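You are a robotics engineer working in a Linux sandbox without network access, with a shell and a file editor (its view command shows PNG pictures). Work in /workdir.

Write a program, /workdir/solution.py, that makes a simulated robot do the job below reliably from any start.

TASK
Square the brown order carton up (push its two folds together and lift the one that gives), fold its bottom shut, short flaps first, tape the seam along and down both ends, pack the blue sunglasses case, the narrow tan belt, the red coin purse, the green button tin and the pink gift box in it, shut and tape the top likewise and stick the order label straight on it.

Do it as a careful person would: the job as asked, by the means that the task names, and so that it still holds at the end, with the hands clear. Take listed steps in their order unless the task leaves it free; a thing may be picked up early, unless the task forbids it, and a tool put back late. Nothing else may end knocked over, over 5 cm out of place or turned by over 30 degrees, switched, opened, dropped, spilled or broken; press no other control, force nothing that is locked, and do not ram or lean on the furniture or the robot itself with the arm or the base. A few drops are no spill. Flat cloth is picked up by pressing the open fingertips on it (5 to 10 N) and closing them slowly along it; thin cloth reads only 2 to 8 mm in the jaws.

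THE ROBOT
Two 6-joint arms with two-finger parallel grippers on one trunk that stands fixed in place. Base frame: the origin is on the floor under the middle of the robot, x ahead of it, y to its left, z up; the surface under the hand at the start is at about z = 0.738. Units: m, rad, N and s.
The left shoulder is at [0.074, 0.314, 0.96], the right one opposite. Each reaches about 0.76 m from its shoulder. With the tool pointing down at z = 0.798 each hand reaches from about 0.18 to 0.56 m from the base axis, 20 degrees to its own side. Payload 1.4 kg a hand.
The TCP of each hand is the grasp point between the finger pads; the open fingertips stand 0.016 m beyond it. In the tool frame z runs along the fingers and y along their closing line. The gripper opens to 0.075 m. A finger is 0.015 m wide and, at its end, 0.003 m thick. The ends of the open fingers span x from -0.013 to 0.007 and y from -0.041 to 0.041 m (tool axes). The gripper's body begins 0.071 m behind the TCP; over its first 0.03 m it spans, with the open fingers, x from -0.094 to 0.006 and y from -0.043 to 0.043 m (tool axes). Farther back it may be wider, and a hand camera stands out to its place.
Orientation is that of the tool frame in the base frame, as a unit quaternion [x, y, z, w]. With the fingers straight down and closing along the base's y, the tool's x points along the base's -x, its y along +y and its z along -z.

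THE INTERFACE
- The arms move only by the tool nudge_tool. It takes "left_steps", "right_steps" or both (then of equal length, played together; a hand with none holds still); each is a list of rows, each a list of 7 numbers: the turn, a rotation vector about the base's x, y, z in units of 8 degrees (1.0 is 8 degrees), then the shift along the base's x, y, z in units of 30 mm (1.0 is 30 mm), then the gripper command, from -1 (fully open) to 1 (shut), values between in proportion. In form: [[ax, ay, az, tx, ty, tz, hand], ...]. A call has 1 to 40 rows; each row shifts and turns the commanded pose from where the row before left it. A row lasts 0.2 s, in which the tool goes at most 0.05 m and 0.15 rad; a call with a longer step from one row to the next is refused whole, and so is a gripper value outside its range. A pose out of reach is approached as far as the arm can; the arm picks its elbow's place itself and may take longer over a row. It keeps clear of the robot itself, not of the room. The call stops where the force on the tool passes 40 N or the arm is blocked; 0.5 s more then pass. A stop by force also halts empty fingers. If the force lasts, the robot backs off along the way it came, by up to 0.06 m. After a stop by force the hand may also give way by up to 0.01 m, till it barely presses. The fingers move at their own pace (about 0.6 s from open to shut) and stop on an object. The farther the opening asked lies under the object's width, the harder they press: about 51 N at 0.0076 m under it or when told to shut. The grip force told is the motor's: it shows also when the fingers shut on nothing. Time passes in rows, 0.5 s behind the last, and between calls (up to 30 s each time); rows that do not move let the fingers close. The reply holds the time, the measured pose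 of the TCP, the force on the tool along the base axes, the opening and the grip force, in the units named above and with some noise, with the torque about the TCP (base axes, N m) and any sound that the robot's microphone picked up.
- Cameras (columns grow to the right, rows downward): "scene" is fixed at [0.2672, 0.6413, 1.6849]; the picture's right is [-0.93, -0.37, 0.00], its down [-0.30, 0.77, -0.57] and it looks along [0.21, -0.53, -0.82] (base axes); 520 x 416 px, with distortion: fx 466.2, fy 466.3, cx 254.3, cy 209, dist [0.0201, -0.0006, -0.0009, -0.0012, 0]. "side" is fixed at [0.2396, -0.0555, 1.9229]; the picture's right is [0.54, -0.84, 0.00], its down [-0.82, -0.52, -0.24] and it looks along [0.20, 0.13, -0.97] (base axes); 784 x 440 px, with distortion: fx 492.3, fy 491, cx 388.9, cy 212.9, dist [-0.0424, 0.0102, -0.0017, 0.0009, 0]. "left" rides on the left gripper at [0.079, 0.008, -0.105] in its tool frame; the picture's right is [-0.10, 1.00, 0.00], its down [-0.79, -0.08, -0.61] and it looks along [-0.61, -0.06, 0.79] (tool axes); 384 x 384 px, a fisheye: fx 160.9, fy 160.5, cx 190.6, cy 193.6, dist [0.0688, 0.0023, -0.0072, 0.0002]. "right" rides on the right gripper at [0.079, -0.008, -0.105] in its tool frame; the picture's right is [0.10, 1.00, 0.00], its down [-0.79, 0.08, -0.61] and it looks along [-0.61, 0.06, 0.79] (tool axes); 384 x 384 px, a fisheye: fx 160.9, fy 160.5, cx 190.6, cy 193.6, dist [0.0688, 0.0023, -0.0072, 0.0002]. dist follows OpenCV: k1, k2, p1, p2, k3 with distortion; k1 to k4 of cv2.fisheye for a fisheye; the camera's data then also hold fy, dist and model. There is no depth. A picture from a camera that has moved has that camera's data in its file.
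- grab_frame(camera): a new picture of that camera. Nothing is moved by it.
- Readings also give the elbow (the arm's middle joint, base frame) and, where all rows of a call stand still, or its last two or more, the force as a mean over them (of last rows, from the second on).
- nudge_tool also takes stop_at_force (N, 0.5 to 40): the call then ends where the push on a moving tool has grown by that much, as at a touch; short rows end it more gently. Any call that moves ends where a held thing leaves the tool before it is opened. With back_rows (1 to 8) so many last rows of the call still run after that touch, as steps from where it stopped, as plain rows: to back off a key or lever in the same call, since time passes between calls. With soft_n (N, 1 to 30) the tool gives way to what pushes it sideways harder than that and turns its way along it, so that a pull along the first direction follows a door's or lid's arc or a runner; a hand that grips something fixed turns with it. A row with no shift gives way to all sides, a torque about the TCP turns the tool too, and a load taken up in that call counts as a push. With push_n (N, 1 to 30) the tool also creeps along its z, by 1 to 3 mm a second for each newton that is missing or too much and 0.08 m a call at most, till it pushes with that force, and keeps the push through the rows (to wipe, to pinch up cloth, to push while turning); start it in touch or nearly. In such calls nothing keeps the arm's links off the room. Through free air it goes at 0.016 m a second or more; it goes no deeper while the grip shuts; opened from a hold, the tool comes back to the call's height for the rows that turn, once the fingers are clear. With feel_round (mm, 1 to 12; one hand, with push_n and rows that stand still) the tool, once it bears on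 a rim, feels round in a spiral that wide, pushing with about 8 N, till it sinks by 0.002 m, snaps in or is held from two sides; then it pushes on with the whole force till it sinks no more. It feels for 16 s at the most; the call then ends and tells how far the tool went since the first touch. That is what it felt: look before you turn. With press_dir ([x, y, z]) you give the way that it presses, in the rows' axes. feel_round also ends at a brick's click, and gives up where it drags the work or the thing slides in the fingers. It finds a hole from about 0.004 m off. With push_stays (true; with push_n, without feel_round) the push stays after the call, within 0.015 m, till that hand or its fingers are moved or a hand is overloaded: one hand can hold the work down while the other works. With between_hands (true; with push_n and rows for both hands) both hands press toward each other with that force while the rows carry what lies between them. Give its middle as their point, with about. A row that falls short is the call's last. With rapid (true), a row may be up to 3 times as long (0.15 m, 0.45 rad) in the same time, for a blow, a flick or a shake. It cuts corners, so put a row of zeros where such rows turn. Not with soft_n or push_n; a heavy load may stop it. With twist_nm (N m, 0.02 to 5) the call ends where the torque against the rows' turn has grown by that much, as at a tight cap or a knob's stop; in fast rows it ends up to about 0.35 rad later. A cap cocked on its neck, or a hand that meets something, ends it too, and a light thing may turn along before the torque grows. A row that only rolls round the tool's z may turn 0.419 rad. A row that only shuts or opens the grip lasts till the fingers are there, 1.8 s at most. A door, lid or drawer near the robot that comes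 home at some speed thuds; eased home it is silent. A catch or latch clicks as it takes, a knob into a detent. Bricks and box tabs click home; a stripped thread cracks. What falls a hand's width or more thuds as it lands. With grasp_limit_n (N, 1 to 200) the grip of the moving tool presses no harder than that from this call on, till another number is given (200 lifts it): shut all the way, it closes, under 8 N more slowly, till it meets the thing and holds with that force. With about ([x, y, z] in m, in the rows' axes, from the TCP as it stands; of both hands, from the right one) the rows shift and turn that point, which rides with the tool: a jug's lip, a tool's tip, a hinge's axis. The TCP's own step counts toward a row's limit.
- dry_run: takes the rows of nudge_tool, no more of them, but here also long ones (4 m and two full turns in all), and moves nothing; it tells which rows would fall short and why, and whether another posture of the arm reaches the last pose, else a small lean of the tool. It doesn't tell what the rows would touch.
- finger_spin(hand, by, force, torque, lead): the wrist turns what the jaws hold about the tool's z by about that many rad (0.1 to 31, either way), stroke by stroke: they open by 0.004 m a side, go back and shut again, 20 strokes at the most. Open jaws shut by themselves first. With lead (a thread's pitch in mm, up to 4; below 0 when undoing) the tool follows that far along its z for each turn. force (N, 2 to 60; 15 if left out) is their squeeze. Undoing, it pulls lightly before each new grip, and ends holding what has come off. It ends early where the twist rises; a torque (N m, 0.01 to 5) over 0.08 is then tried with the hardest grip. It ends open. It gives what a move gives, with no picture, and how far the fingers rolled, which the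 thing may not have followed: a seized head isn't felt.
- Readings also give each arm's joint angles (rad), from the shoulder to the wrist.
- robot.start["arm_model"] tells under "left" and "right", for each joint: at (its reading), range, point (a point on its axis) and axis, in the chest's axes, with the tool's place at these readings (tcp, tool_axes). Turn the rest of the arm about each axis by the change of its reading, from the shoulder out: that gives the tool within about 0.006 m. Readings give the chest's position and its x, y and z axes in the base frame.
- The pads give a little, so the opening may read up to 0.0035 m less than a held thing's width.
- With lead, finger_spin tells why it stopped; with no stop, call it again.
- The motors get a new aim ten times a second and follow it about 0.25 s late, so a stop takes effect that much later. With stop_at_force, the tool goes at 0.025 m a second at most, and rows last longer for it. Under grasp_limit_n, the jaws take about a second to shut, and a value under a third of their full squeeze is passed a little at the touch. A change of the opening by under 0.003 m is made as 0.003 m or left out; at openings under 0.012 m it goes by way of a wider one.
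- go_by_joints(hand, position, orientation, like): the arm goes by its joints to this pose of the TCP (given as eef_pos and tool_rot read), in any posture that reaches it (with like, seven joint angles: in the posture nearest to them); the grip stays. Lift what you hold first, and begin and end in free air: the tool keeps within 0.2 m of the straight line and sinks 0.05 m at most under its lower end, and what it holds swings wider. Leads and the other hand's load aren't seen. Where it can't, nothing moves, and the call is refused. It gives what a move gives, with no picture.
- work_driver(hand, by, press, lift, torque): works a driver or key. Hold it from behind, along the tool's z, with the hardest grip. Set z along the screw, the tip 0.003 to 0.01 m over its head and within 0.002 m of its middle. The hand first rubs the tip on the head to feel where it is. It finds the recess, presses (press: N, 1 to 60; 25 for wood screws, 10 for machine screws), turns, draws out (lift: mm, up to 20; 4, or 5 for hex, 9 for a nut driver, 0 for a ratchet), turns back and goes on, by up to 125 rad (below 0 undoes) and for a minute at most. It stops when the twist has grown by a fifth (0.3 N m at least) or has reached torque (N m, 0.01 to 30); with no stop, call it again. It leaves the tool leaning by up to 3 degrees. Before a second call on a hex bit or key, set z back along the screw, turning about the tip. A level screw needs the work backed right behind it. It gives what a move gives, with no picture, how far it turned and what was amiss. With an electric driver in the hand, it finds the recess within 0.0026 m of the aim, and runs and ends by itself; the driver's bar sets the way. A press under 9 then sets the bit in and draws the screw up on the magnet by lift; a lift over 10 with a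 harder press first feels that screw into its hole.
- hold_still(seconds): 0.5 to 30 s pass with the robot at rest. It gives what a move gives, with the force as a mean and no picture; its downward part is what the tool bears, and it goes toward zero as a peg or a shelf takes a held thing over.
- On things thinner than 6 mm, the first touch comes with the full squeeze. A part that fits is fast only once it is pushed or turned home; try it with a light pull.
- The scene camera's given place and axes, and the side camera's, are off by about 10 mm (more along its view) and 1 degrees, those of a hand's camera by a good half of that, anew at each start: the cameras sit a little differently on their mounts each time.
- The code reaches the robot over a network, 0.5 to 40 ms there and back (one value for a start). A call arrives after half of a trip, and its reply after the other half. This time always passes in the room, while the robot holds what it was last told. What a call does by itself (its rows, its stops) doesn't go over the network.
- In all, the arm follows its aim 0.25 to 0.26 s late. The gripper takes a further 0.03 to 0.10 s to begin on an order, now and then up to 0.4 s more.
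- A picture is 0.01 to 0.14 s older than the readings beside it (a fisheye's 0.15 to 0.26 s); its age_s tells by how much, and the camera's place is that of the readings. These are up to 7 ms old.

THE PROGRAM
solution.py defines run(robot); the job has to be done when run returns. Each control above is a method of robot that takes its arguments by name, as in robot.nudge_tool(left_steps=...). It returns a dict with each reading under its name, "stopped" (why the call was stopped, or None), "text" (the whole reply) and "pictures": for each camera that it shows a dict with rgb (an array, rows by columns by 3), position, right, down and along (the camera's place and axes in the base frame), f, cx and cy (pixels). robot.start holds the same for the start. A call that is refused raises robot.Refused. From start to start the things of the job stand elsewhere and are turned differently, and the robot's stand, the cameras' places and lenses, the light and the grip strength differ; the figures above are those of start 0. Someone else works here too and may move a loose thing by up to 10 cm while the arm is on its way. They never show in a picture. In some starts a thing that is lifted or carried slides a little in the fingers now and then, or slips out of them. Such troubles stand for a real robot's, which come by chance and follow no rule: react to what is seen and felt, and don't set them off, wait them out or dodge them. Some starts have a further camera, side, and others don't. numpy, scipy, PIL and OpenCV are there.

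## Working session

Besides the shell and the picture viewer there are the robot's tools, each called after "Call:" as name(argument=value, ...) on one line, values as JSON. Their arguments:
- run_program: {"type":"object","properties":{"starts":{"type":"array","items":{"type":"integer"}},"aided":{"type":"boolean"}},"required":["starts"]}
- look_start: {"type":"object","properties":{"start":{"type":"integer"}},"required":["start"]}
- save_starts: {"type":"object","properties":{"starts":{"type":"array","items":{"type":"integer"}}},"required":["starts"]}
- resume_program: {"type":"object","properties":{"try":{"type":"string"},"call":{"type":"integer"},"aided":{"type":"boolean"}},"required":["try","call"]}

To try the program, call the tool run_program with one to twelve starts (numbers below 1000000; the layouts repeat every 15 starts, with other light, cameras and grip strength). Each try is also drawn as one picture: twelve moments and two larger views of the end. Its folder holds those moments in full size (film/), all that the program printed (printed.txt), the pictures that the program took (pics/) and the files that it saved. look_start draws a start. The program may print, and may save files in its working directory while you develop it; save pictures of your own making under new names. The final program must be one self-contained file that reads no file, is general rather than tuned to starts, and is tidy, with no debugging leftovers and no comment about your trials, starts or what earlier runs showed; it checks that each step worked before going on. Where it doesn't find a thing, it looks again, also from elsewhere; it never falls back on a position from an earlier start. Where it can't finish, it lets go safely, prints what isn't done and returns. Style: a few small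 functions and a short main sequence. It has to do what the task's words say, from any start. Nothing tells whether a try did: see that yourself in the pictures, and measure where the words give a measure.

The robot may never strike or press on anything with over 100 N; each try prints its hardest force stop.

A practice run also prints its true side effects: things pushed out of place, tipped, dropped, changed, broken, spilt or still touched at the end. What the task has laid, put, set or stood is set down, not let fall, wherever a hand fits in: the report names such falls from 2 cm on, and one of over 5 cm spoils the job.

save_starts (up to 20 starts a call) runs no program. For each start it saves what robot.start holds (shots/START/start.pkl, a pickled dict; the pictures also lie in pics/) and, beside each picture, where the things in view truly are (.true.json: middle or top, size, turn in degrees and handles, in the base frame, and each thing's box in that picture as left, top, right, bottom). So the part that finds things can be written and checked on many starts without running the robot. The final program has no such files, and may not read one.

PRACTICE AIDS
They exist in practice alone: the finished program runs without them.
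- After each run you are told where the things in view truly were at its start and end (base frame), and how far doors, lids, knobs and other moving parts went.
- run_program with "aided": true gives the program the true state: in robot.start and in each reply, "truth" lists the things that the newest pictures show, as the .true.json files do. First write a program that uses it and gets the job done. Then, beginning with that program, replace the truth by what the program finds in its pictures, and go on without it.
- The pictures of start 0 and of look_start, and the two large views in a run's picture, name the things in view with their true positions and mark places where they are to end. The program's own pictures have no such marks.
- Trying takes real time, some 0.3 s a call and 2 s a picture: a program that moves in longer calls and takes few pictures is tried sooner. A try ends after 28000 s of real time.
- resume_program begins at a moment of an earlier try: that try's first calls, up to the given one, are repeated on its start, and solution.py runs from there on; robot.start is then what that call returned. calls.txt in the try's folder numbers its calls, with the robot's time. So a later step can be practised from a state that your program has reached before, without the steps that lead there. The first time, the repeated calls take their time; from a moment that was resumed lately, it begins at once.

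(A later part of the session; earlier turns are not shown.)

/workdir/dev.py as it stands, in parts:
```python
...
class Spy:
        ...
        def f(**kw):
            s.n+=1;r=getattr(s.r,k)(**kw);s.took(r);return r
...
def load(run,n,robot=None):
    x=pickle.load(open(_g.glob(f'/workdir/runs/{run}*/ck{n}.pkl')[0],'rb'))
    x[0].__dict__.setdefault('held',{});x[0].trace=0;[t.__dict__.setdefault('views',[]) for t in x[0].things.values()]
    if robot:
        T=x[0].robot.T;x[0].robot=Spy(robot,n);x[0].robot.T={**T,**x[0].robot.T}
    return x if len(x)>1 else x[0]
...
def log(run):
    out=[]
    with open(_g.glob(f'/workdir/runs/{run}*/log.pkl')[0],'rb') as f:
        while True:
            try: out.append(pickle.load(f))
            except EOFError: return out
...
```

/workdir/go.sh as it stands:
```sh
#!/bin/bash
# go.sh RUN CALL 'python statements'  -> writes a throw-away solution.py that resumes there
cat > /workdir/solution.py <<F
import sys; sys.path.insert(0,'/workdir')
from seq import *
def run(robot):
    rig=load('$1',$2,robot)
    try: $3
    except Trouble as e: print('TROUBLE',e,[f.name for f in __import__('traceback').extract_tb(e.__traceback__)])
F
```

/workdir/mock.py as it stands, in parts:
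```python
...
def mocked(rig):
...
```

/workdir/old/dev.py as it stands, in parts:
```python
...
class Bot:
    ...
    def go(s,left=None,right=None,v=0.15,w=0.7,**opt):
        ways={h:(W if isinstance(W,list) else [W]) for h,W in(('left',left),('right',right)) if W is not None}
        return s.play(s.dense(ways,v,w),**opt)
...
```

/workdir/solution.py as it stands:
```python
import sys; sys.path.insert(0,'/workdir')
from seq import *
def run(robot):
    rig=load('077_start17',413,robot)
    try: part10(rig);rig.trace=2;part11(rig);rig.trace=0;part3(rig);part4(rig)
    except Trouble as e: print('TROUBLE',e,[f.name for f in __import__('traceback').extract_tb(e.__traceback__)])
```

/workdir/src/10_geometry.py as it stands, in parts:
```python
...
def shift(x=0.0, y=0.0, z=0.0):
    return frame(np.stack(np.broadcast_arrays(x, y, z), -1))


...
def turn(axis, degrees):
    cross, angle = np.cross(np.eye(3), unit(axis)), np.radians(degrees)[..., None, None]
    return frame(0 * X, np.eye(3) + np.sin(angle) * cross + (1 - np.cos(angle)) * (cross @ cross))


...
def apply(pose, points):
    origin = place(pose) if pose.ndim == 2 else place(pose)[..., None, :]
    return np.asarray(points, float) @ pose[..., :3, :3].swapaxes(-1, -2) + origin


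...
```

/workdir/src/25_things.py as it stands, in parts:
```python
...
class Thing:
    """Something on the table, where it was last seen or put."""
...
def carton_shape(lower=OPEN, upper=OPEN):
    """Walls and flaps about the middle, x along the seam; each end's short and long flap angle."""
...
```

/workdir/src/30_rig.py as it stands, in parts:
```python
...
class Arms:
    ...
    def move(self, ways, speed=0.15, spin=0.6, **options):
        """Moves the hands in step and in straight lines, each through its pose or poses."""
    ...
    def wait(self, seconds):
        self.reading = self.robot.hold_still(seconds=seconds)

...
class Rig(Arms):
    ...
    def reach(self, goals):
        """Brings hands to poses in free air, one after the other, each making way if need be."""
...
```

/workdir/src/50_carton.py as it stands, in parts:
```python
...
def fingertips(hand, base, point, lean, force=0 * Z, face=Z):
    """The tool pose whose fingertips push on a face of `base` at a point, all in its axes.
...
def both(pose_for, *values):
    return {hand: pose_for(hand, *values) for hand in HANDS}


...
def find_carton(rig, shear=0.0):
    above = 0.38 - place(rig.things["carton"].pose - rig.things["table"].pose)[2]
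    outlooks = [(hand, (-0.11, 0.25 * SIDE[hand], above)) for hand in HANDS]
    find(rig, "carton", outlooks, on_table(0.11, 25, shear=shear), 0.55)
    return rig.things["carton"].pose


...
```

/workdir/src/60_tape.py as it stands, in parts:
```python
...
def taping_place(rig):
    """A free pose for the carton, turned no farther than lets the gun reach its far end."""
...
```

```bash
cd /workdir && cat dev.py mock.py ed.py py; cat tmp/t.py; cat exp.py | tail -30; cat mont.py
```

```text
"""dev helpers: loads src/*.py into this namespace, wraps the robot to log truth and to checkpoint."""
import glob as _g, pickle, os, time, sys, copy
for _f in sorted(_g.glob('/workdir/src/[0-9]*.py')): exec(compile(open(_f).read(),_f,'exec'))
np.set_printoptions(precision=3,suppress=True,linewidth=200)
A=np.array;rad=np.radians;deg=np.degrees
NAMES={'sunglasses case':'blue sunglasses case','belt':'narrow tan belt','coin purse':'red coin purse','button tin':'green button tin','gift box':'pink gift box','tape gun':'red tape gun','label':'order label','tray':'cream picking tray'}
class Spy:
    """stands in for robot: counts calls, keeps truth, prints unusual reply lines"""
    def __init__(s,robot,n=0):
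        s.r=robot;s.start=robot.start;s.Refused=robot.Refused;s.n=n;s.T={};s.now={};s.took(robot.start,False)
    def took(s,r,show=True):
        if 'truth' in r:
            s.now={t['name'].replace('brown order carton ',''):t for t in r['truth']};s.T.update(s.now)
        extra=[l for l in r['text'].split('\n') if not l.startswith(('time','left_','right_','chest','stops so','taken')) and 'joints allow' not in l]
        if extra and show:print('  #',s.n,extra)
    def __getattr__(s,k):
        if k.startswith('__') or k=='r': raise AttributeError(k)
        def f(**kw):
            s.n+=1;r=getattr(s.r,k)(**kw);s.took(r);return r
        return f
    def __getstate__(s): return dict(n=s.n,T=s.T,now=s.now)
_look=Rig.look
def _look2(s,*hands):
    V=_look(s,*hands);os.makedirs('v',exist_ok=True)
    for i,v in enumerate(V):
        v.truth=dict(s.robot.now);v.n=s.robot.n-len(V)+1+i;v.things={k:Thing(t.shape,t.pose) for k,t in s.things.items()}
        pickle.dump(v,open('v/%04d.pkl'%v.n,'wb'));cv2.imwrite('v/%04d.png'%v.n,v.rgb[...,::-1])
    return V
Rig.look=_look2
def snap(rig,*cams):
    os.makedirs('v',exist_ok=True)
    for c in cams or ['scene']: cv2.imwrite('v/%04d.png'%(rig.robot.n+1),rig.robot.grab_frame(camera=c)['pictures'][c]['rgb'][...,::-1])
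def ang(rig): return ' '.join(''.join(w[0] for w in k.split())+'=%d'%t['now'] for k,t in sorted(rig.robot.now.items()) if 'now' in t and abs(t['now'])>1.9 and not(getattr(rig,'trace',0)==2 and abs(t['now']-90)<4) and k not in('back wall','right wall'))
def st(rig,tag,hands=HANDS):
    c=rig.robot.now.get('brown order carton',{})
    print(rig.robot.n,tag,*[f"{h[0].upper()}{rig.force(h).round().astype(int)}" for h in hands],'|',ang(rig),c.get('centre',''),c.get('yaw',''),c.get('tilt',''),gunst(rig),flush=True)
def gunst(rig):
    if rig.held.get(RIGHT)!='tape gun' or not hasattr(rig,'gunplaces'): return ''
    G=rig.felt_pose(RIGHT)@inverse(SECOND_GRIP);top=rig.things['carton'].pose@shift(z=WALL/2+CARD/2);F=inverse(top)@G@ROLLER;t=rig.robot.now.get('red tape gun')
    mm=lambda v:(A(v)*1000).round().astype(int)
    return 'roller %s lam %.0f tilt %.0f'%(mm(place(F)),deg(np.arctan2(-F[0,0],-F[2,0])),deg(F[2,2]))+(' inhand %s %s'%tuple(mm(apply(inverse(G)@rig.gauge,[t['centre'],t['handles'][0]]))) if t else '')+' Ltip %s'%mm(place(inverse(top)@rig.felt_pose(LEFT)@FINGERTIP))
def save(rig,*more):
    pickle.dump((rig,*more),open('ck%d.pkl'%rig.robot.n,'wb'));print('CK',rig.robot.n,'t=%.0f'%rig.reading['time'])
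def load(run,n,robot=None):
    x=pickle.load(open(_g.glob(f'/workdir/runs/{run}*/ck{n}.pkl')[0],'rb'))
    x[0].__dict__.setdefault('held',{});x[0].trace=0;[t.__dict__.setdefault('views',[]) for t in x[0].things.values()]
    if robot:
        T=x[0].robot.T;x[0].robot=Spy(robot,n);x[0].robot.T={**T,**x[0].robot.T}
    return x if len(x)>1 else x[0]
def view(run,n): return pickle.load(open(_g.glob(f'/workdir/runs/{run}*/v/{n:04d}.pkl')[0],'rb'))
def dmm(a,b): d=difference(a,b);return '%s %s'%((d[:3]*1000).round().astype(int),deg(d[3:]).round(1))
_play=Arms.play
def _play2(s,paths,**o):
    for h,P in paths.items():
        q,m=solve_arm(h,A(P))
        if m.min()<0.02: print('!! reach',s.robot.n+1,h,m.argmin(),len(P),m.min().round(2),q[m.argmin()])
    r=_play(s,paths,**o)
    with open('log.pkl','ab') as f: pickle.dump(dict(n=s.robot.n,opening=dict(s.opening),sent=dict(s.sent),pose=dict(s.pose),felt={h:s.felt_pose(h) for h in HANDS},truth=s.robot.now,r={k:v for k,v in s.reading.items() if k not in('pictures','truth')}),f)
    if getattr(s,'trace',0): st(s,sys._getframe(2).f_code.co_name)
    return r
Arms.play=_play2
def log(run):
    out=[]
    with open(_g.glob(f'/workdir/runs/{run}*/log.pkl')[0],'rb') as f:
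        while True:
            try: out.append(pickle.load(f))
            except EOFError: return out
def ortho(v,F,xr,yr,res=0.0005,grid=0.02):
    """picture of the plane z=0 of frame F; x to the right, y up"""
    x,y=np.meshgrid(np.arange(*xr,res),np.arange(yr[1],yr[0],-res))
    p=v.pixels(apply(F,np.stack([x,y,0*x],-1))).astype(np.float32)
    im=cv2.remap(v.rgb,p[...,0],p[...,1],cv2.INTER_CUBIC)
    if grid:
        for gx in np.arange(-1,1,grid):
            for gy in np.arange(-1,1,grid):
                cv2.circle(im,(int(round((gx-xr[0])/res)),int(round((yr[1]-gy)/res))),1 if min(abs(gx),abs(gy))>1e-6 else 2,(0,0,255),-1)
    return im
def show(ims,cols=2,to='/workdir/tmp/a.png'):
    rows=[np.hstack(ims[i:i+cols]) for i in range(0,len(ims),cols)];W=max(r.shape[1] for r in rows)
    cv2.imwrite(to,np.vstack([np.pad(r,((0,0),(0,W-r.shape[1]),(0,0))) for r in rows])[...,::-1])
def overlay(v,shape,pose,k=2):
    im=v.rgb.copy();im[v.clear==0]//=2;im=cv2.resize(im,None,fx=k,fy=k,interpolation=2)
    for c,w,p,*f in shape.marks:
        if f: d=apply(inverse(pose),place(v.pose))-p;p=p[dot(d,f[0])*dot(d,f[1])<0]
        for q in (v.pixels(apply(pose,p))+.5)*k-.5: cv2.circle(im,q.round().astype(int).tolist(),1,(0,0,255) if w>0 else (255,0,255),-1)
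    return im
def true_pose(T,name,near):
    """truth in the frame convention of the program (the symmetric variant nearest to `near`)"""
    if name=='carton':
        c=T.get('brown order carton');w=T.get('back wall')
        if not(c and w): return None
        if w['now']>170: return frame(w['pivot'][:2]+[c['foot_top_z'][0]])@turn(Z,deg(np.arctan2(-w['axis'][1],-w['axis'][0])))@shift(0,.205,0)
        F=pointing((A(c['centre'])+w['centre'])/2,w['axis'],np.cross(w['axis'],A(w['pivot'])-w['centre']));V=A([F@turn(a,d) for a,d in((X,0),(X,180),(Y,180),(Z,180))])
    elif NAMES.get(name) in T:
        t=T[NAMES[name]];F=frame(t['centre'])@turn(Z,t['yaw'])
        if name in GOODS or name=='tray': F=F@shift(z=-t['size'][2]/2)
        V=F@turn(Z,np.arange(0,360,1 if name in('belt','button tin') else 90))
    else: return None
    return V[effort(near,V).argmin()]
_spot=spot;_fit=fit;LAST={}
def fit(views,shape,*a):
    if not views: return a[0],1
    r=_fit(views,shape,*a);len(views)==1 and print('  last look %.2f'%r[1]);LAST['fit']=r
    if len(views)<6 and os.path.isdir('v'): show([overlay(v,shape,r[0]) for v in views],3,'v/fit%04d.png'%views[-1].n)
    return r
def spot(rig,name,views,*a):
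    if not views: return True
    before=rig.things[name].pose;ok=_spot(rig,name,views,*a);t=rig.things[name];T={}
    for v in views:T.update(v.truth)
    F=true_pose(T,name,t.pose);G=getattr(rig,'gauge',None)
    if G is None and F is not None: rig.__dict__.setdefault('pairs',[]).append((place(F),place(t.pose)))
    if G is not None or not ok or name in('board','table'):
        print('  see',rig.robot.n,name,'%.2f'%LAST['fit'][1],'' if ok else 'NO',place(t.pose)[:2],'%.0f'%heading(t.pose),'skew %.0f'%t.skew if abs(t.skew)>.1 else '','moved %.0f'%(1000*norm(place(before)-place(t.pose))),'err '+dmm(G@F,t.pose) if F is not None and G is not None else '',flush=True)
    if G is None and name=='tray' and hasattr(rig,'pairs'):
        a,b=map(A,zip(*rig.pairs));ca,cb=(a-a.mean(0))@[1,1j,0],(b-b.mean(0))@[1,1j,0]
        rig.gauge=frame(b[0])@turn(Z,deg(np.angle((cb*ca.conj()).sum())))@frame(-a[0]);print('  gauge',dmm(np.eye(4),rig.gauge),((apply(rig.gauge,a)-b)[1:,:2]*1000).round().ravel())
    return ok
def why(s,h,P):
    q,m=solve_arm(h,P);M,R=s.balls(h,P);o=[]
    for k,b in [*[(k,t.blocks()) for k,t in s.things.items()],('body',BODY)]:
        d=distances(M,b)-R
        if k=='body': d[:7]=1
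        if d.min()<.012:o.append('%s #%d %.0f'%(k,d.argmin(),1000*d.min()))
    return '%s room %.2f %s %s all %.0f'%(h,m,q.round(1) if m<.1 else '',o,1000*s.clearance(h,P,other=s.pose[OTHER[h]]))
_go=Rig.go
def _go2(s,h,goals):
    try: return _go(s,h,goals)
    except Trouble: print('  WHY goal',why(s,h,np.reshape(goals,(-1,4,4))[0]),'| from',why(s,h,s.pose[h]));raise
Rig.go=_go2
def wire(v,shape,pose,k=4,size=700):
    E=edge_points(shape.blocks,12);px=(v.pixels(apply(pose,E))+.5)*k-.5;im=cv2.resize(v.rgb,None,fx=k,fy=k,interpolation=2)
    for q in px: cv2.circle(im,q.round().astype(int).tolist(),1,(0,0,255),-1)
    c=(px.min(0)+px.max(0))/2;r=int(np.ptp(px,axis=0).max()+60)
    return cv2.resize(cv2.getRectSubPix(im,(r,r),tuple(c)),(size,size),interpolation=cv2.INTER_AREA)
"""kinematics-only stand-in, to check reach and routes offline"""
import dev
from dev import *
_take=dev.take
class Mock:
    class Refused(Exception): pass
    def __init__(s,poses): s.P=dict(poses);s.g={h:.075 for h in HANDS};s.t=0;s.n=0;s.now={};s.T={};s.start=s.read()
    def read(s):
        r=dict(text='',stopped=None,time=s.t)
        for h in HANDS: r.update({h+'_eef_pos':place(s.P[h]),h+'_joint angles':np.insert(solve_arm(h,s.P[h])[0],2,0),h+'_wrist_force':[0,7*SIDE[h],0],h+'_wrist_torque':[0,0,0],h+'_finger_gap':s.g[h]})
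        return r
    def nudge_tool(s,**k):
        s.n+=1
        for h in HANDS:
            for r in map(A,k.get(h+'_steps',[])):
                assert norm(r[3:6])*.03<=.05 and rad(norm(r[:3])*8)<=.15,r
                s.P[h]=frame(place(s.P[h])+.03*r[3:6],Rotation.from_rotvec(rad(8*r[:3])).as_matrix()@s.P[h][:3,:3]);s.g[h]=max((1-r[6])*WIDE/2,getattr(s,'w',0))
        s.t+=.5+.2*max(len(k.get(h+'_steps',[])) for h in HANDS);return s.read()
    def hold_still(s,seconds): s.t+=seconds;s.n+=1;return s.read()
def mocked(rig):
    rig.__dict__.setdefault("held",{});rig.things["tray"].shape=tray_shape();rig.offsets={h:np.zeros(6) for h in HANDS};rig.sent=dict(rig.pose);rig.robot=Mock(rig.pose);rig.reading=rig.robot.start
    [t.__dict__.setdefault("views",[]) for t in rig.things.values()]
    Rig.look=lambda s,*h:[];dev.spot=lambda *a:True
    def play(s,paths,**o):
        for h,P in paths.items():
            q,m=solve_arm(h,A(P));w=[f.function for f in __import__('inspect').stack(0)[1:4]]
            if m.min()<0.02: print('!! reach',w,h,m.argmin(),len(P),m.min().round(2),q[m.argmin()])
            th,s.things=s.things,{k:t for k,t in s.things.items() if k=='board'}
            c=s.clearance(h,A(P),other=A(paths.get(OTHER[h],s.pose[OTHER[h]])));c2=s.clearance(h,A(P));s.things=th
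            if c.min()<.003: print('!! near',w,h,c.argmin(),len(P),c.min().round(3),'arm' if c2.min()>c.min() else 'body/board')
        return dev._play(s,paths,**o)
    def take(rig,h,n,g,w,*a): rig.robot.w=w;return _take(rig,h,n,g,w,*a)
    dev.take=take
    Arms.play=play;return rig
"""tiny editing helpers"""
import glob
def path(k): return k if '.' in k else glob.glob(f'/workdir/src/{k}*')[0]
def rep(k,*pairs):
    p=path(k);s=open(p).read()
    for a,b in zip(pairs[::2],pairs[1::2]):
        assert a in s,(p,a);s=s.replace(a,b)
    open(p,'w').write(s)
def cut(k,start,end,new):
    p=path(k);s=open(p).read();a=s.index(start);b=s.index(end,a+1) if end else len(s)
    open(p,'w').write(s[:a]+new+s[b:])
#!/bin/bash
cd /workdir; PYTHONPATH=$PYTHONPATH:/workdir:/workdir/tmp OMP_NUM_THREADS=1 OPENBLAS_NUM_THREADS=1 python3 "$@"
from mock import *
import seq,dev
seq.snap=seq.save=seq.st=lambda *a:0
for s in map(int,sys.argv[1:] or (15,16,17,20,21,22,24,25,26,28,29)):
    rig=mocked(pickle.load(open(f'tmp/rig{s}.pkl','rb')));print('==',s);t=time.time()
    try:
        seq.part1(rig);seq.part2(rig);seq.part3(rig);seq.part4(rig);seq.part5(rig);seq.part6(rig);seq.part7(rig);seq.part8(rig);print(place(rig.things['carton'].pose))
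    except Trouble as e: print('TROUBLE',e,[f.name for f in __import__('traceback').extract_tb(e.__traceback__)])
    print('t %.0f cpu %.0f'%(rig.robot.t,time.time()-t))
    rig.move({LEFT:shift(0,.04,.02)@rig.pose[LEFT],RIGHT:shift(0,-.08,.0)@rig.pose[RIGHT]})
    B=box(rig);K=frame(place(B))@turn(Z,heading(B)-90)
    rig.opening={h:.06 for h in HANDS}
    rig.swing(sq(K,.04,0,.06));rig.move(sq(K,.02,0));rig.move(sq(K,-.001,6),.04);st(rig,'sq')
    rig.move(sq(shift(z=.02)@K,-.001,6),.06)
    for a in (0,15,30,45,60,75,90):
        K=shift(.43,0.02,rig.table+.018+.089*np.cos(rad(a))+.136*np.sin(rad(a)))@turn(Y,a)
        rig.move(sq(K,-.001,6),.1)
        if rig.force(LEFT)[1]<3:st(rig,a);return
    K=shift(z=-.015)@K;rig.move(sq(K,-.001,6),.04);st(rig,'down')
    rig.move(sq(K,.03,0),.04);snap(rig,'scene');st(rig,'off');save(rig)
def standing(rig):
    B=box(rig);return frame([*place(B)[:2],rig.table])@turn(Z,heading(B)-90)
def short(S,h,phi,r=.06,off=0,lean=32,fwd=15):
    s=SIDE[h];c,n=np.cos(rad(phi)),np.sin(rad(phi));t=.007+off
    return tip(S@shift(0,s*(.12-r*n+t*c),.183+r*c+t*n)@turn(Y,-fwd)@turn(X,-lean*s)@pointing([0,0,0],-Z,Y))
def long(S,h,phi,r=.065,off=0,y=.015):
    s=SIDE[h];c,n=np.cos(rad(phi)),np.sin(rad(phi));t=.004+off+.003+.007*abs(c)
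    R=turn(Z,phi*.2)@turn(X,-66+phi*.12) if h==LEFT else turn(Z,-45+phi*.3)@turn(X,55)
    return tip(S@shift(s*(.085-r*n+t*c),s*y,.188+r*c+t*n)@R@pointing([0,0,0],-Z,Y))
def press(S,y,z,f,lean=35,x=0,yaw=0,fy=0):
    return bearing_on(LEFT,tip(S@shift(x,y,z)@turn(Z,yaw)@turn(X,-lean)@pointing([0,0,0],-Z,X)),S[:3,:3]@[0,fy,-f])
def tape(S,g,s,z,l,fs=0,fz=0,x=0,top=.192):
    P=S@gun([x,s,top+z],90,l)@g
    P=bearing_on(RIGHT,P,4.5*Z,inverse(g)@shift(.03,0,0))
    return bearing_on(RIGHT,P,S[:3,:3]@[0,fs,fz],inverse(g)@ROLLER)
def rol(rig,S,g,tag,top=.192):
    F=inverse(S)@rig.felt_pose(RIGHT)@inverse(g)@ROLLER
    print(rig.robot.n,tag,((place(F)-[0,0,top])*1000).round(),'axis',F[:3,2].round(2),'lam %.0f'%deg(np.arctan2(-F[1,0],-F[2,0])),'F',rig.force(RIGHT).round(),'L',rig.force(LEFT).round(),ang(rig),rig.robot.now.get('brown order carton',{}).get('centre'))
def lab(L,t,d=0,z=0,s=1,yaw=0): return L@shift(-.057+.014-d,0,z)@turn(Z,yaw)@turn(Y,t)@pointing([0,0,0],X,Z*s)@inverse(FINGERTIP)
#!/usr/bin/env python3
"""mont.py [-c cols] [-h height] file[:x0,y0,x1,y1] ... -> tmp/a.png"""
import sys,cv2,numpy as np,os
a=sys.argv[1:];cols=2;H=600
while a[0] in('-c','-h'):
    if a[0]=='-c':cols=int(a[1])
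    else:H=int(a[1])
    a=a[2:]
ims=[]
for f in a:
    box=None
    if ':' in f: f,box=f.split(':');box=list(map(int,box.split(',')))
    im=cv2.imread(f)
    if box: im=im[box[1]:box[3],box[0]:box[2]]
    s=H/im.shape[0]
    im=cv2.resize(im,(int(im.shape[1]*s),H),interpolation=cv2.INTER_CUBIC if s>1 else cv2.INTER_AREA)
    cv2.putText(im,os.path.basename(f)[:-4],(3,14),0,0.5,(0,255,255),1)
    ims.append(im)
rows=[np.hstack(ims[i:i+cols]) for i in range(0,len(ims),cols)]
W=max(r.shape[1] for r in rows)
cv2.imwrite('/workdir/tmp/a.png',np.vstack([np.pad(r,((0,0),(0,W-r.shape[1]),(0,0))) for r in rows]))
```

```bash
cd /workdir && ls runs | tail -30; ls runs/078_start17; cat runs/078_start17/printed.txt | tail -40; cat shots/17/pics/*left*.true.json | head -c 3500
```

```text
055_start30
055_start31
055_start32
056_start17
056_start21
056_start28
057_start17
057_start21
057_start28
058_start17
059_start17
060_start17
061_start17
062_start17
063_start17
064_start17
065_start17
066_start17
067_start17
068_start17
069_start17
070_start17
071_start17
072_start17
073_start17
074_start17
075_start17
076_start17
077_start17
078_start17
calls.txt
ck425.pkl
ck442.pkl
ck458.pkl
ck483.pkl
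ck511.pkl
film
film.png
log.pkl
pics
printed.txt
solution.py
v
  see 419 carton 0.82  [0.43  0.005] 89  moved 2 err [1 2 1] [ 0.  -0.  -1.8]
425 short L[ 0  0 -1] R[ 0  1 -1] | lbf=89 ltf=93 lw=87 rbf=89 rtf=60 [0.523, 0.018, 0.788] -88.0 90 
CK 425 t=827
  see 431 carton 0.74  [0.43  0.006] 90  moved 1 err [1 3 1] [ 0.  -0.  -1.2]
  see 442 carton 0.68  [0.44  0.017] 155  moved 3 err [2 0 0] [-0.  -0.  -0.3]
442 steered L[0 0 0] R[3 1 0] | lbf=89 ltf=93 lw=87 rtf=60 [0.479, 0.106, 0.788] -25.0 90 
CK 442 t=864
443 _go2 L[1 1 0] R[1 0 0] | rtf=60 [0.479, 0.106, 0.788] -25.0 90 
444 _go2 L[ 2 -1  1] R[2 0 0] | rtf=60 [0.479, 0.106, 0.788] -25.0 90 
445 fold_over_tuck L[ 3 -2  2] R[ 1  0 -1] | rtf=94 [0.479, 0.106, 0.788] -25.0 90 
446 sweep L[2 1 2] R[-6 -5  6] | rtf=96 [0.51, 0.138, 0.788] -39.0 90 
447 fold_over_tuck L[-2  1 -1] R[-4 -4  5] |  [0.511, 0.139, 0.788] -39.0 90 
448 _go2 L[ 0  1 10] R[-2 -3  3] |  [0.511, 0.139, 0.788] -39.0 90 
449 sweep L[0 0 0] R[-4 -2  4] |  [0.511, 0.139, 0.788] -39.0 90 
451 sweep L[ 0  1 -1] R[1 2 0] |  [0.518, 0.15, 0.788] -36.0 90 
452 fold_long_flaps L[ 0  0 -2] R[2 2 0] |  [0.518, 0.15, 0.788] -36.0 90 
452 long L[ 0  0 -2] R[2 2 0] |  [0.518, 0.15, 0.788] -36.0 90 
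453 _go2 L[-1  0 -2] R[ 1  1 -1] |  [0.518, 0.15, 0.788] -36.0 90 
456 _go2 L[-1  0 -2] R[0 0 0] |  [0.518, 0.15, 0.788] -36.0 90 
  see 458 carton 0.62  [0.467 0.072] 145  moved 61 err [3 4 0] [-0.  -0.   0.8]
CK 458 t=908
  see 464 tape gun 0.71  [ 0.389 -0.336] -5  moved 6 err [-6 -1  0] [ 0.   0.  -0.5]
  see 478 tape gun 0.78  [ 0.387 -0.241] -52  moved 3 err [-6  7  0] [ 0.  0. -2.]
483 gun L[-2  0 -2] R[-1  0 -5] | bbf=90 ltf=92 lw=87 [0.518, 0.15, 0.788] -36.0 90 roller [-243  389  -15] lam 90 tilt 57 inhand [ 6 -1 -2] [-87 -19  -2] Ltip [100  -5 226]
CK 483 t=948
  # 509 ['the left upper arm leant on something, up to 10 N']
  # 510 ['the left upper arm leant on something, up to 10 N']
510 taped L[ 1  2 -1] R[ 0  1 -6] | bbf=90 ltf=92 rtf=60 [0.52, 0.322, 0.788] -27.0 90 roller [183   1  34] lam 26 tilt 2 inhand [10 -1  0] [-83 -20   0] Ltip [ 32 -64  43]
CK 511 t=1012
{"time_s": 0.0, "things": [{"name": "brown order carton", "centre": [0.393, 0.117, 0.738], "size": [0.24, 0.101, 0.004], "yaw": -79.0, "tilt": 0, "foot_top_z": [0.736, 0.739], "box": [91, 180, 108, 205]}, {"name": "blue sunglasses case", "centre": [0.454, 0.428, 0.757], "size": [0.135, 0.048, 0.034], "yaw": 132.0, "tilt": 0, "foot_top_z": [0.74, 0.774], "box": [151, 198, 177, 228]}, {"name": "brown order carton inside", "top": [0.349, 0.109, 0.824], "size": [0.228, 0.158], "yaw": -79.0}, {"name": "narrow tan belt", "centre": [0.422, 0.337, 0.754], "size": [0.056, 0.056, 0.028], "yaw": 129.0, "tilt": 0, "foot_top_z": [0.74, 0.768], "box": [121, 198, 132, 209]}, {"name": "red coin purse", "centre": [0.495, 0.513, 0.752], "size": [0.072, 0.046, 0.024], "yaw": 134.0, "tilt": 0, "foot_top_z": [0.74, 0.764], "box": [176, 212, 197, 229]}, {"name": "green button tin", "centre": [0.359, 0.415, 0.751], "size":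 [0.051, 0.051, 0.023], "yaw": 149.0, "tilt": 0, "foot_top_z": [0.74, 0.763], "box": [150, 181, 159, 198]}, {"name": "pink gift box", "centre": [0.555, 0.439, 0.755], "size": [0.048, 0.048, 0.03], "yaw": 123.0, "tilt": 0, "foot_top_z": [0.74, 0.77], "box": [158, 224, 177, 241]}, {"name": "order label", "centre": [0.429, -0.47, 0.811], "size": [0.076, 0.114, 0.0], "yaw": -97.0, "tilt": 0, "foot_top_z": [0.81, 0.812], "box": [-6, 208, 1, 220]}, {"name": "brown order carton back bottom flap", "centre": [0.332, -0.067, 0.747], "handles": [[0.305, -0.112, 0.747]], "moves": "turns", "axis": [0.18, -0.98, 0.0], "pivot": [0.375, -0.059, 0.747], "now": 0.0, "shut_open": [90.0, 0.0], "box": [16, 172, 58, 203]}, {"name": "brown order carton front bottom flap", "centre": [0.301, 0.099, 0.738], "handles": [[0.26, 0.131, 0.738]], "moves": "turns", "axis": [-0.18, 0.98, 0.0], "pivot": [0.344, 0.107, 0.738], "now": 0.0, "shut_open": [90.0, 0.0], "box": [36, 156, 92, 190]}, {"name": "brown order carton left bottom flap", "centre": [0.298, 0.135, 0.744], "handles": [[0.269, 0.101, 0.745]], "moves": "turns", "axis": [0.18, -0.98, 0.03], "pivot": [0.341, 0.143, 0.744], "now": 0.0, "shut_open": [90.0, 0.0], "box": [45, 157, 92, 193]}, {"name": "brown order carton back wall", "centre": [0.425, -0.05, 0.747], "moves": "turns", "axis": [-0.98, -0.18, 0.0], "pivot": [0.447, -0.168, 0.745], "now": 178.0, "shut_open": [90.0, 0.0], "box": [28, 192, 74, 222]}, {"name": "brown order carton left wall", "centre": [0.387, 0.151, 0.744], "moves": "turns", "axis": [-0.98, -0.18, 0.0], "pivot": [0.403, 0.068, 0.746], "now": 2.0, "shut_open": [90.0, 0.0], "box": [59, 182, 107, 213]}, {"name": "brown order carton back top flap", "centre": [0.517, -0.033, 0.747], "handles": [[0.551, -0.026, 0.747]], "moves":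 "turns", "axis": [-0.18, 0.98, 0.0], "pivot": [0.474, -0.041, 0.747], "now": 0.0, "shut_open": [90.0, 0.0], "box": [42, 211, 87, 235]}, {"name": "brown order carton front top flap", "centre": [0.486, 0.134, 0.738], "handles": [[0.52, 0.141, 0.738]], "moves": "turns", "axis": [0.18, -0.98, 0.0], "pivot": [0.443, 0.126, 0.738], "now": 0.0, "shut_open": [90.0, 0.0]}, {"name": "brown order carton left top flap", "centre": [0.475, 0.168, 0.744], "handles": [[0.509, 0.174, 0.744]], "moves": "turns", "axis": [-0.18, 0.98, -0.03], "pivot": [0.433, 0.16, 0.744], "now": 0.0, "shut_open": [90.0, 0.0], "box": [73, 204, 115, 229]}]}
```

```bash
cd /workdir && ls runs/078_start17/film runs/078_start17/v | head -60; ./py - <<'E'
from dev import *
L=log('078')
for e in L:
    if 420<=e['n']<=447:
        print(e['n'],{k:v['now'] for k,v in e['truth'].items() if 'now' in v})
E
```

```text
runs/078_start17/film:
00_542s.png
01_570s.png
02_603s.png
03_678s.png
04_716s.png
05_755s.png
06_796s.png
07_839s.png
08_884s.png
09_984s.png
10_1012s.png
11_1012s.png

runs/078_start17/v:
0416.pkl
0416.png
0419.pkl
0419.png
0428.pkl
0428.png
0431.pkl
0431.png
0439.pkl
0439.png
0442.pkl
0442.png
0455.pkl
0455.png
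0458.pkl
0458.png
0461.pkl
0461.png
0464.pkl
0464.png
0475.pkl
0475.png
0478.pkl
0478.png
0511.png
fit0419.png
fit0431.png
fit0442.png
fit0458.png
fit0464.png
fit0478.png
420 {'left top flap': -0.0, 'left wall': 87.7, 'left bottom flap': 90.0, 'front top flap': 0.2, 'back top flap': 0.5, 'right top flap': -1.5, 'back wall': 92.3, 'front bottom flap': 90.2}
421 {'right top flap': -1.5, 'left top flap': -0.0, 'left wall': 87.7, 'right wall': 87.7, 'back top flap': 0.5, 'left bottom flap': 90.0, 'right bottom flap': 90.0, 'front top flap': 0.2}
422 {'left top flap': -0.0, 'right top flap': -1.5, 'left wall': 87.7, 'right wall': 87.7, 'back top flap': 0.5, 'front top flap': 0.2, 'left bottom flap': 90.0, 'right bottom flap': 90.0}
423 {'left top flap': 152.2, 'right top flap': 100.6, 'left wall': 87.7, 'left bottom flap': 89.9, 'right wall': 87.7, 'right bottom flap': 89.9, 'back top flap': 0.4, 'front bottom flap': 90.2}
425 {'right top flap': 60.6, 'left top flap': 93.1, 'left wall': 87.7, 'right wall': 87.7, 'back top flap': 0.4, 'front top flap': 0.2, 'left bottom flap': 89.9, 'right bottom flap': 89.9}
426 {'right top flap': 60.6, 'right wall': 87.7, 'back top flap': 0.4, 'front top flap': 0.2, 'right bottom flap': 89.9, 'back wall': 92.3, 'back bottom flap': 90.2, 'left top flap': 93.1}
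429 {'back top flap': 0.4, 'left top flap': 93.1, 'right top flap': 60.6, 'left wall': 87.7, 'front top flap': 0.2, 'back wall': 92.3, 'right wall': 87.7, 'left bottom flap': 89.9}
432 {'left wall': 87.7, 'left top flap': 93.1, 'left bottom flap': 89.9, 'back wall': 92.3, 'back top flap': 0.4, 'back bottom flap': 90.2, 'front bottom flap': 90.2, 'front top flap': 0.2}
433 {'right wall': 87.7, 'left wall': 87.7, 'right top flap': 60.6, 'left top flap': 93.1, 'right bottom flap': 89.9, 'left bottom flap': 89.9, 'back wall': 92.3, 'back top flap': 0.4}
434 {'right wall': 87.7, 'left wall': 87.7, 'left top flap': 93.1, 'right top flap': 60.6, 'right bottom flap': 89.9, 'left bottom flap': 89.9, 'back wall': 92.3, 'back top flap': 0.4}
435 {'right wall': 87.7, 'left wall': 87.7, 'left top flap': 93.0, 'right top flap': 60.6, 'right bottom flap': 89.9, 'left bottom flap': 89.9, 'back wall': 92.3, 'back top flap': 0.4}
436 {'right wall': 87.7, 'left wall': 87.7, 'right top flap': 60.5, 'left top flap': 93.0, 'right bottom flap': 89.9, 'left bottom flap': 89.9, 'back wall': 92.3, 'back top flap': 0.4}
437 {'right wall': 87.7, 'right top flap': 60.5, 'right bottom flap': 89.9, 'back wall': 92.3, 'back top flap': 0.4, 'back bottom flap': 90.1, 'front top flap': 0.2}
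440 {'back top flap': 0.4, 'front top flap': 0.2, 'left top flap': 93.0, 'left wall': 87.7, 'right top flap': 60.5, 'back wall': 92.3, 'left bottom flap': 89.9}
443 {'back top flap': 0.4, 'back wall': 92.3, 'right top flap': 60.5, 'left top flap': 93.0, 'back bottom flap': 90.1, 'front top flap': 0.2, 'right wall': 87.7, 'left wall': 87.7}
444 {'back top flap': 0.4, 'front top flap': 0.2, 'right top flap': 60.5, 'back wall': 92.3, 'left top flap': 93.0, 'right wall': 87.7, 'back bottom flap': 90.1, 'left wall': 87.7}
445 {'right top flap': 94.7, 'back top flap': 0.4, 'front top flap': 0.2, 'right wall': 87.7, 'right bottom flap': 89.9, 'front bottom flap': 90.1, 'left top flap': 93.0, 'back wall': 92.3}
446 {'right top flap': 96.6, 'back top flap': 1.4, 'back wall': 92.3, 'right wall': 87.7, 'front top flap': 0.2, 'right bottom flap': 89.9, 'back bottom flap': 90.1, 'front bottom flap': 90.1}
447 {'back top flap': 1.2, 'back wall': 92.3, 'right top flap': 87.2, 'back bottom flap': 90.1, 'front top flap': 0.2, 'left top flap': 93.0, 'right wall': 87.7, 'right bottom flap': 89.9}
```

View /workdir/runs/078_start17/film.png

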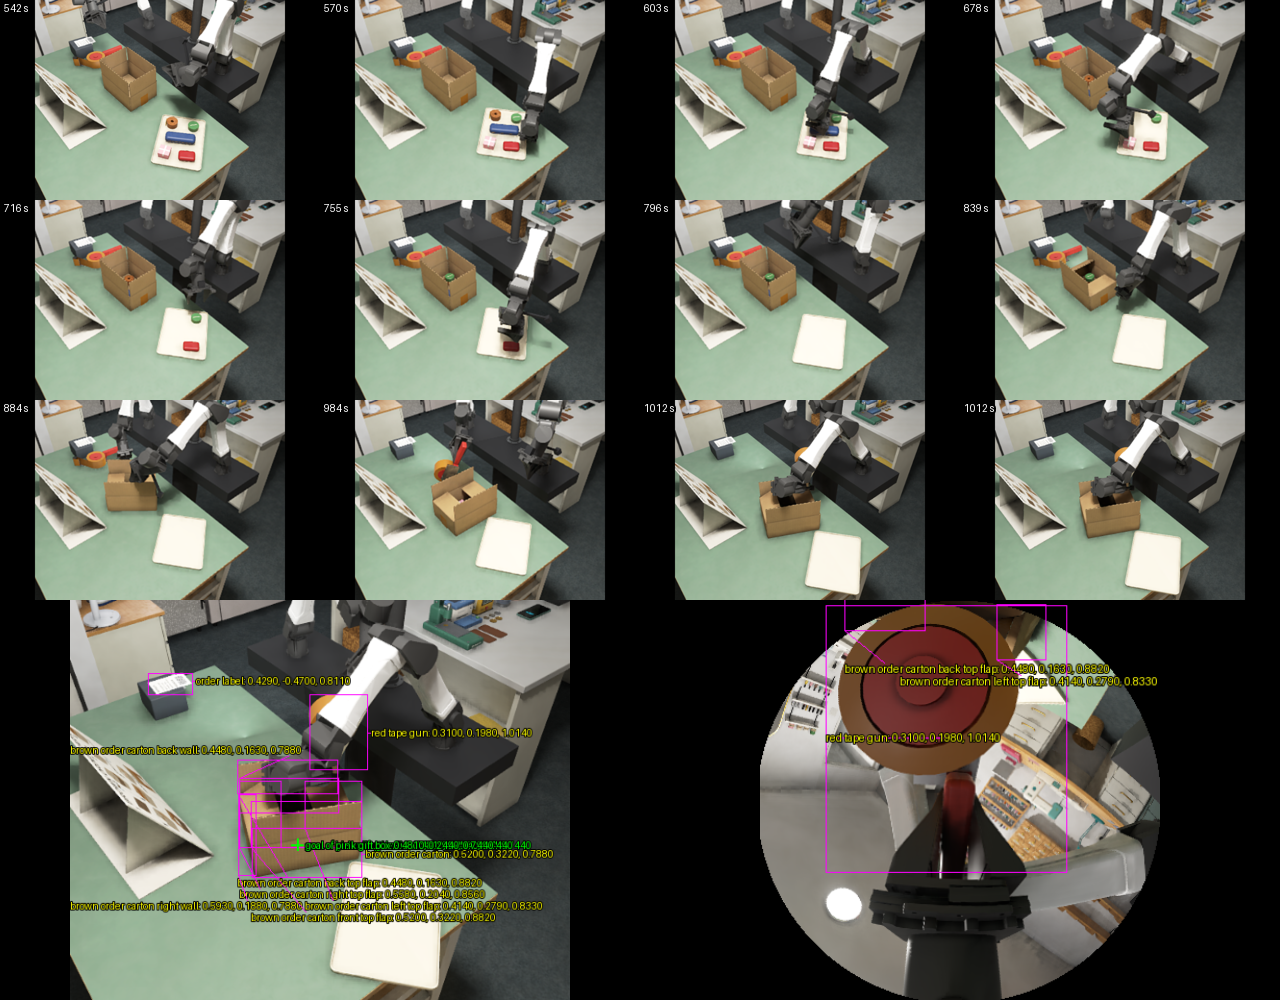

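```bash
cd /workdir && cat > src/55_fold.py <<'E'
# ---------------------------------------------------------------- folding the flaps

SPRING_BACK = 0.6
PINNING = np.array([3, 0, -18])


def at_flap(hand, carton, quarter, angle, lean, lever, push=0.0, beyond=0.0, more=0 * Z):
    """Shut fingertips on the outside of an upper flap; `quarter` counts walls from the -x end."""
    long = quarter % 2
    hinge = carton @ turn(Z, 90 * quarter) @ shift(-((WIDTH if long else LENGTH) + CARD) / 2, 0,
                                                    WALL / 2 - 0.005 * (not long))
    inward = turn(Y, angle)[:3, 0]
    return fingertips(hand, hinge, apply(turn(Y, angle), (-CARD / 2 - beyond, 0, lever)), lean,
                      push * inward + more, -inward)


def at_short_flap(hand, carton, angle, *effort):
    lean = turn(Y, -np.interp(angle, (90, 150), (42, 20)))
    return at_flap(hand, carton, 2 * (hand == LEFT), angle, lean, 0.06, *effort)


def at_long_flap(hand, carton, angle, *effort):
    lean = turn(Z, 50) @ turn(Y, -57) if hand == LEFT else turn(Y, angle / 6 - 57)
    return at_flap(hand, carton, 1 if hand == LEFT else 3, angle, lean, 0.063, *effort)


def sweep(rig, pose_for, angles, *effort):
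    """Takes each hand along with its flap from one angle to another."""
    carton = rig.things["carton"].pose
    rig.move({hand: [pose_for(hand, carton, angle, *effort) for angle in np.linspace(*ends, 10)]
              for hand, ends in angles.items()}, 0.06)


def fold_short_flaps(rig, lower, right_angle):
    """Creases both short flaps; folded to 152 degrees, a flap springs back to about level."""
    carton, angles = rig.things["carton"], {LEFT: 152, RIGHT: right_angle}
    rig.opening = dict.fromkeys(HANDS, 0)
    rig.reach(both(at_short_flap, carton.pose, 0, 0, 0.03))
    rig.move(both(at_short_flap, carton.pose, 0), 0.06)
    sweep(rig, at_short_flap, {hand: (0, angles[hand]) for hand in HANDS}, 4)
    rig.wait(12)
    sweep(rig, at_short_flap, {hand: (angles[hand], 30) for hand in HANDS})
    carton.shape = carton_shape(lower, (90, 0))


def fold_over_tuck(rig):
    """Pins the carton by its far short flap, till the right long flap is pinned down on that."""
    def tucking(angle, force=0 * Z):
        return at_flap(LEFT, carton @ shift(0, -0.028), 0, angle, turn(Z, 180) @ turn(Y, -30), 0.012,
                       more=apply(turn(Z, 90), force))

    carton = rig.things["carton"].pose
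    above = tucking(90) @ shift(z=-0.12)
    rig.go(LEFT, above)
    rig.move({LEFT: [tucking(60), tucking(100, PINNING)]}, 0.06)
    rig.move({RIGHT: [at_long_flap(RIGHT, carton @ shift((angle - 90) / 1800), angle, 7)
                      for angle in range(0, 91, 10)]}, 0.06)
    rig.move({LEFT: [tucking(90), above]})
    rig.move({RIGHT: at_long_flap(RIGHT, carton, 90, 3, 0, PINNING)}, 0.06)


def fold_long_flaps(rig, lower):
    """Creases both long flaps; at once while the carton is empty, so that it is not pushed away."""
    carton, hands = rig.things["carton"], HANDS if lower == OPEN else [LEFT]
    rig.reach({RIGHT: at_long_flap(RIGHT, carton.pose, 0, 0, 0.03)})
    if lower == SHUT:
        fold_over_tuck(rig)
    rig.go(LEFT, at_long_flap(LEFT, carton.pose, 0, 0, 0.03))
    sweep(rig, at_long_flap, dict.fromkeys(hands, (0, 90)), 7)
    rig.wait(10)
    sweep(rig, at_long_flap, dict.fromkeys(HANDS, (90, 50)))
    rig.move(both(at_long_flap, carton.pose, 50, 0, 0.03))
    carton.shape = carton_shape(lower, (90, 90 * SPRING_BACK))


E
cat > tmp/w.py <<'E'
from mock import *
import seq,dev
seq.snap=seq.save=seq.st=lambda *a:0
for s in map(int,sys.argv[1:] or (15,16,17,20,21,22,24,25,26,28,29)):
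    rig=mocked(pickle.load(open(f'tmp/rig{s}.pkl','rb')));print('==',s)
    c=rig.things['carton']=Thing(carton_shape(SHUT,(90,0)),np.eye(4));c.pose=taping_place(rig);rig.opening=dict.fromkeys(HANDS,0)
    try: find_carton(rig);fold_long_flaps(rig,SHUT)
    except Trouble as e: print('TROUBLE',e,[f.name for f in __import__('traceback').extract_tb(e.__traceback__)])
E
./py tmp/w.py
```

```text
== 15
!! near ['move', 'fold_over_tuck', 'fold_long_flaps'] right 17 21 0.002 arm
!! near ['move', 'fold_over_tuck', 'fold_long_flaps'] left 2 6 -0.002 arm
== 16
!! near ['move', 'fold_over_tuck', 'fold_long_flaps'] right 17 21 0.003 arm
!! near ['move', 'fold_over_tuck', 'fold_long_flaps'] left 2 6 -0.003 arm
== 17
!! near ['move', 'fold_over_tuck', 'fold_long_flaps'] right 17 21 0.002 arm
!! near ['move', 'fold_over_tuck', 'fold_long_flaps'] left 2 6 -0.002 arm
== 20
!! near ['move', 'fold_over_tuck', 'fold_long_flaps'] right 17 21 0.003 arm
!! near ['move', 'fold_over_tuck', 'fold_long_flaps'] left 2 6 -0.003 arm
== 21
!! near ['move', 'fold_over_tuck', 'fold_long_flaps'] right 16 21 0.001 arm
!! near ['move', 'fold_over_tuck', 'fold_long_flaps'] left 2 6 -0.002 arm
== 22
!! near ['move', 'fold_over_tuck', 'fold_long_flaps'] right 17 21 0.003 arm
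!! near ['move', 'fold_over_tuck', 'fold_long_flaps'] left 2 6 -0.003 arm
== 24
!! near ['move', 'fold_over_tuck', 'fold_long_flaps'] right 17 21 0.002 arm
!! near ['move', 'fold_over_tuck', 'fold_long_flaps'] left 2 6 -0.002 arm
== 25
!! near ['move', 'fold_over_tuck', 'fold_long_flaps'] right 17 21 0.003 arm
!! near ['move', 'fold_over_tuck', 'fold_long_flaps'] left 2 6 -0.003 arm
== 26
!! near ['move', 'fold_over_tuck', 'fold_long_flaps'] right 17 21 0.002 arm
!! near ['move', 'fold_over_tuck', 'fold_long_flaps'] left 2 6 -0.003 arm
== 28
!! near ['move', 'fold_over_tuck', 'fold_long_flaps'] right 16 20 0.001 arm
!! near ['move', 'fold_over_tuck', 'fold_long_flaps'] left 2 6 -0.004 arm
== 29
!! near ['move', 'fold_over_tuck', 'fold_long_flaps'] right 17 21 0.003 arm
!! near ['move', 'fold_over_tuck', 'fold_long_flaps'] left 2 6 -0.002 arm
```

```bash
cd /workdir && ./go.sh 078 442 'rig.trace=1;part11(rig);rig.trace=0;part3(rig);part4(rig);rig.things["carton"].shape=carton_shape(SHUT,SHUT);return_gun(rig,*rig.gunplaces);save(rig)'
```

```text
(no output)
```

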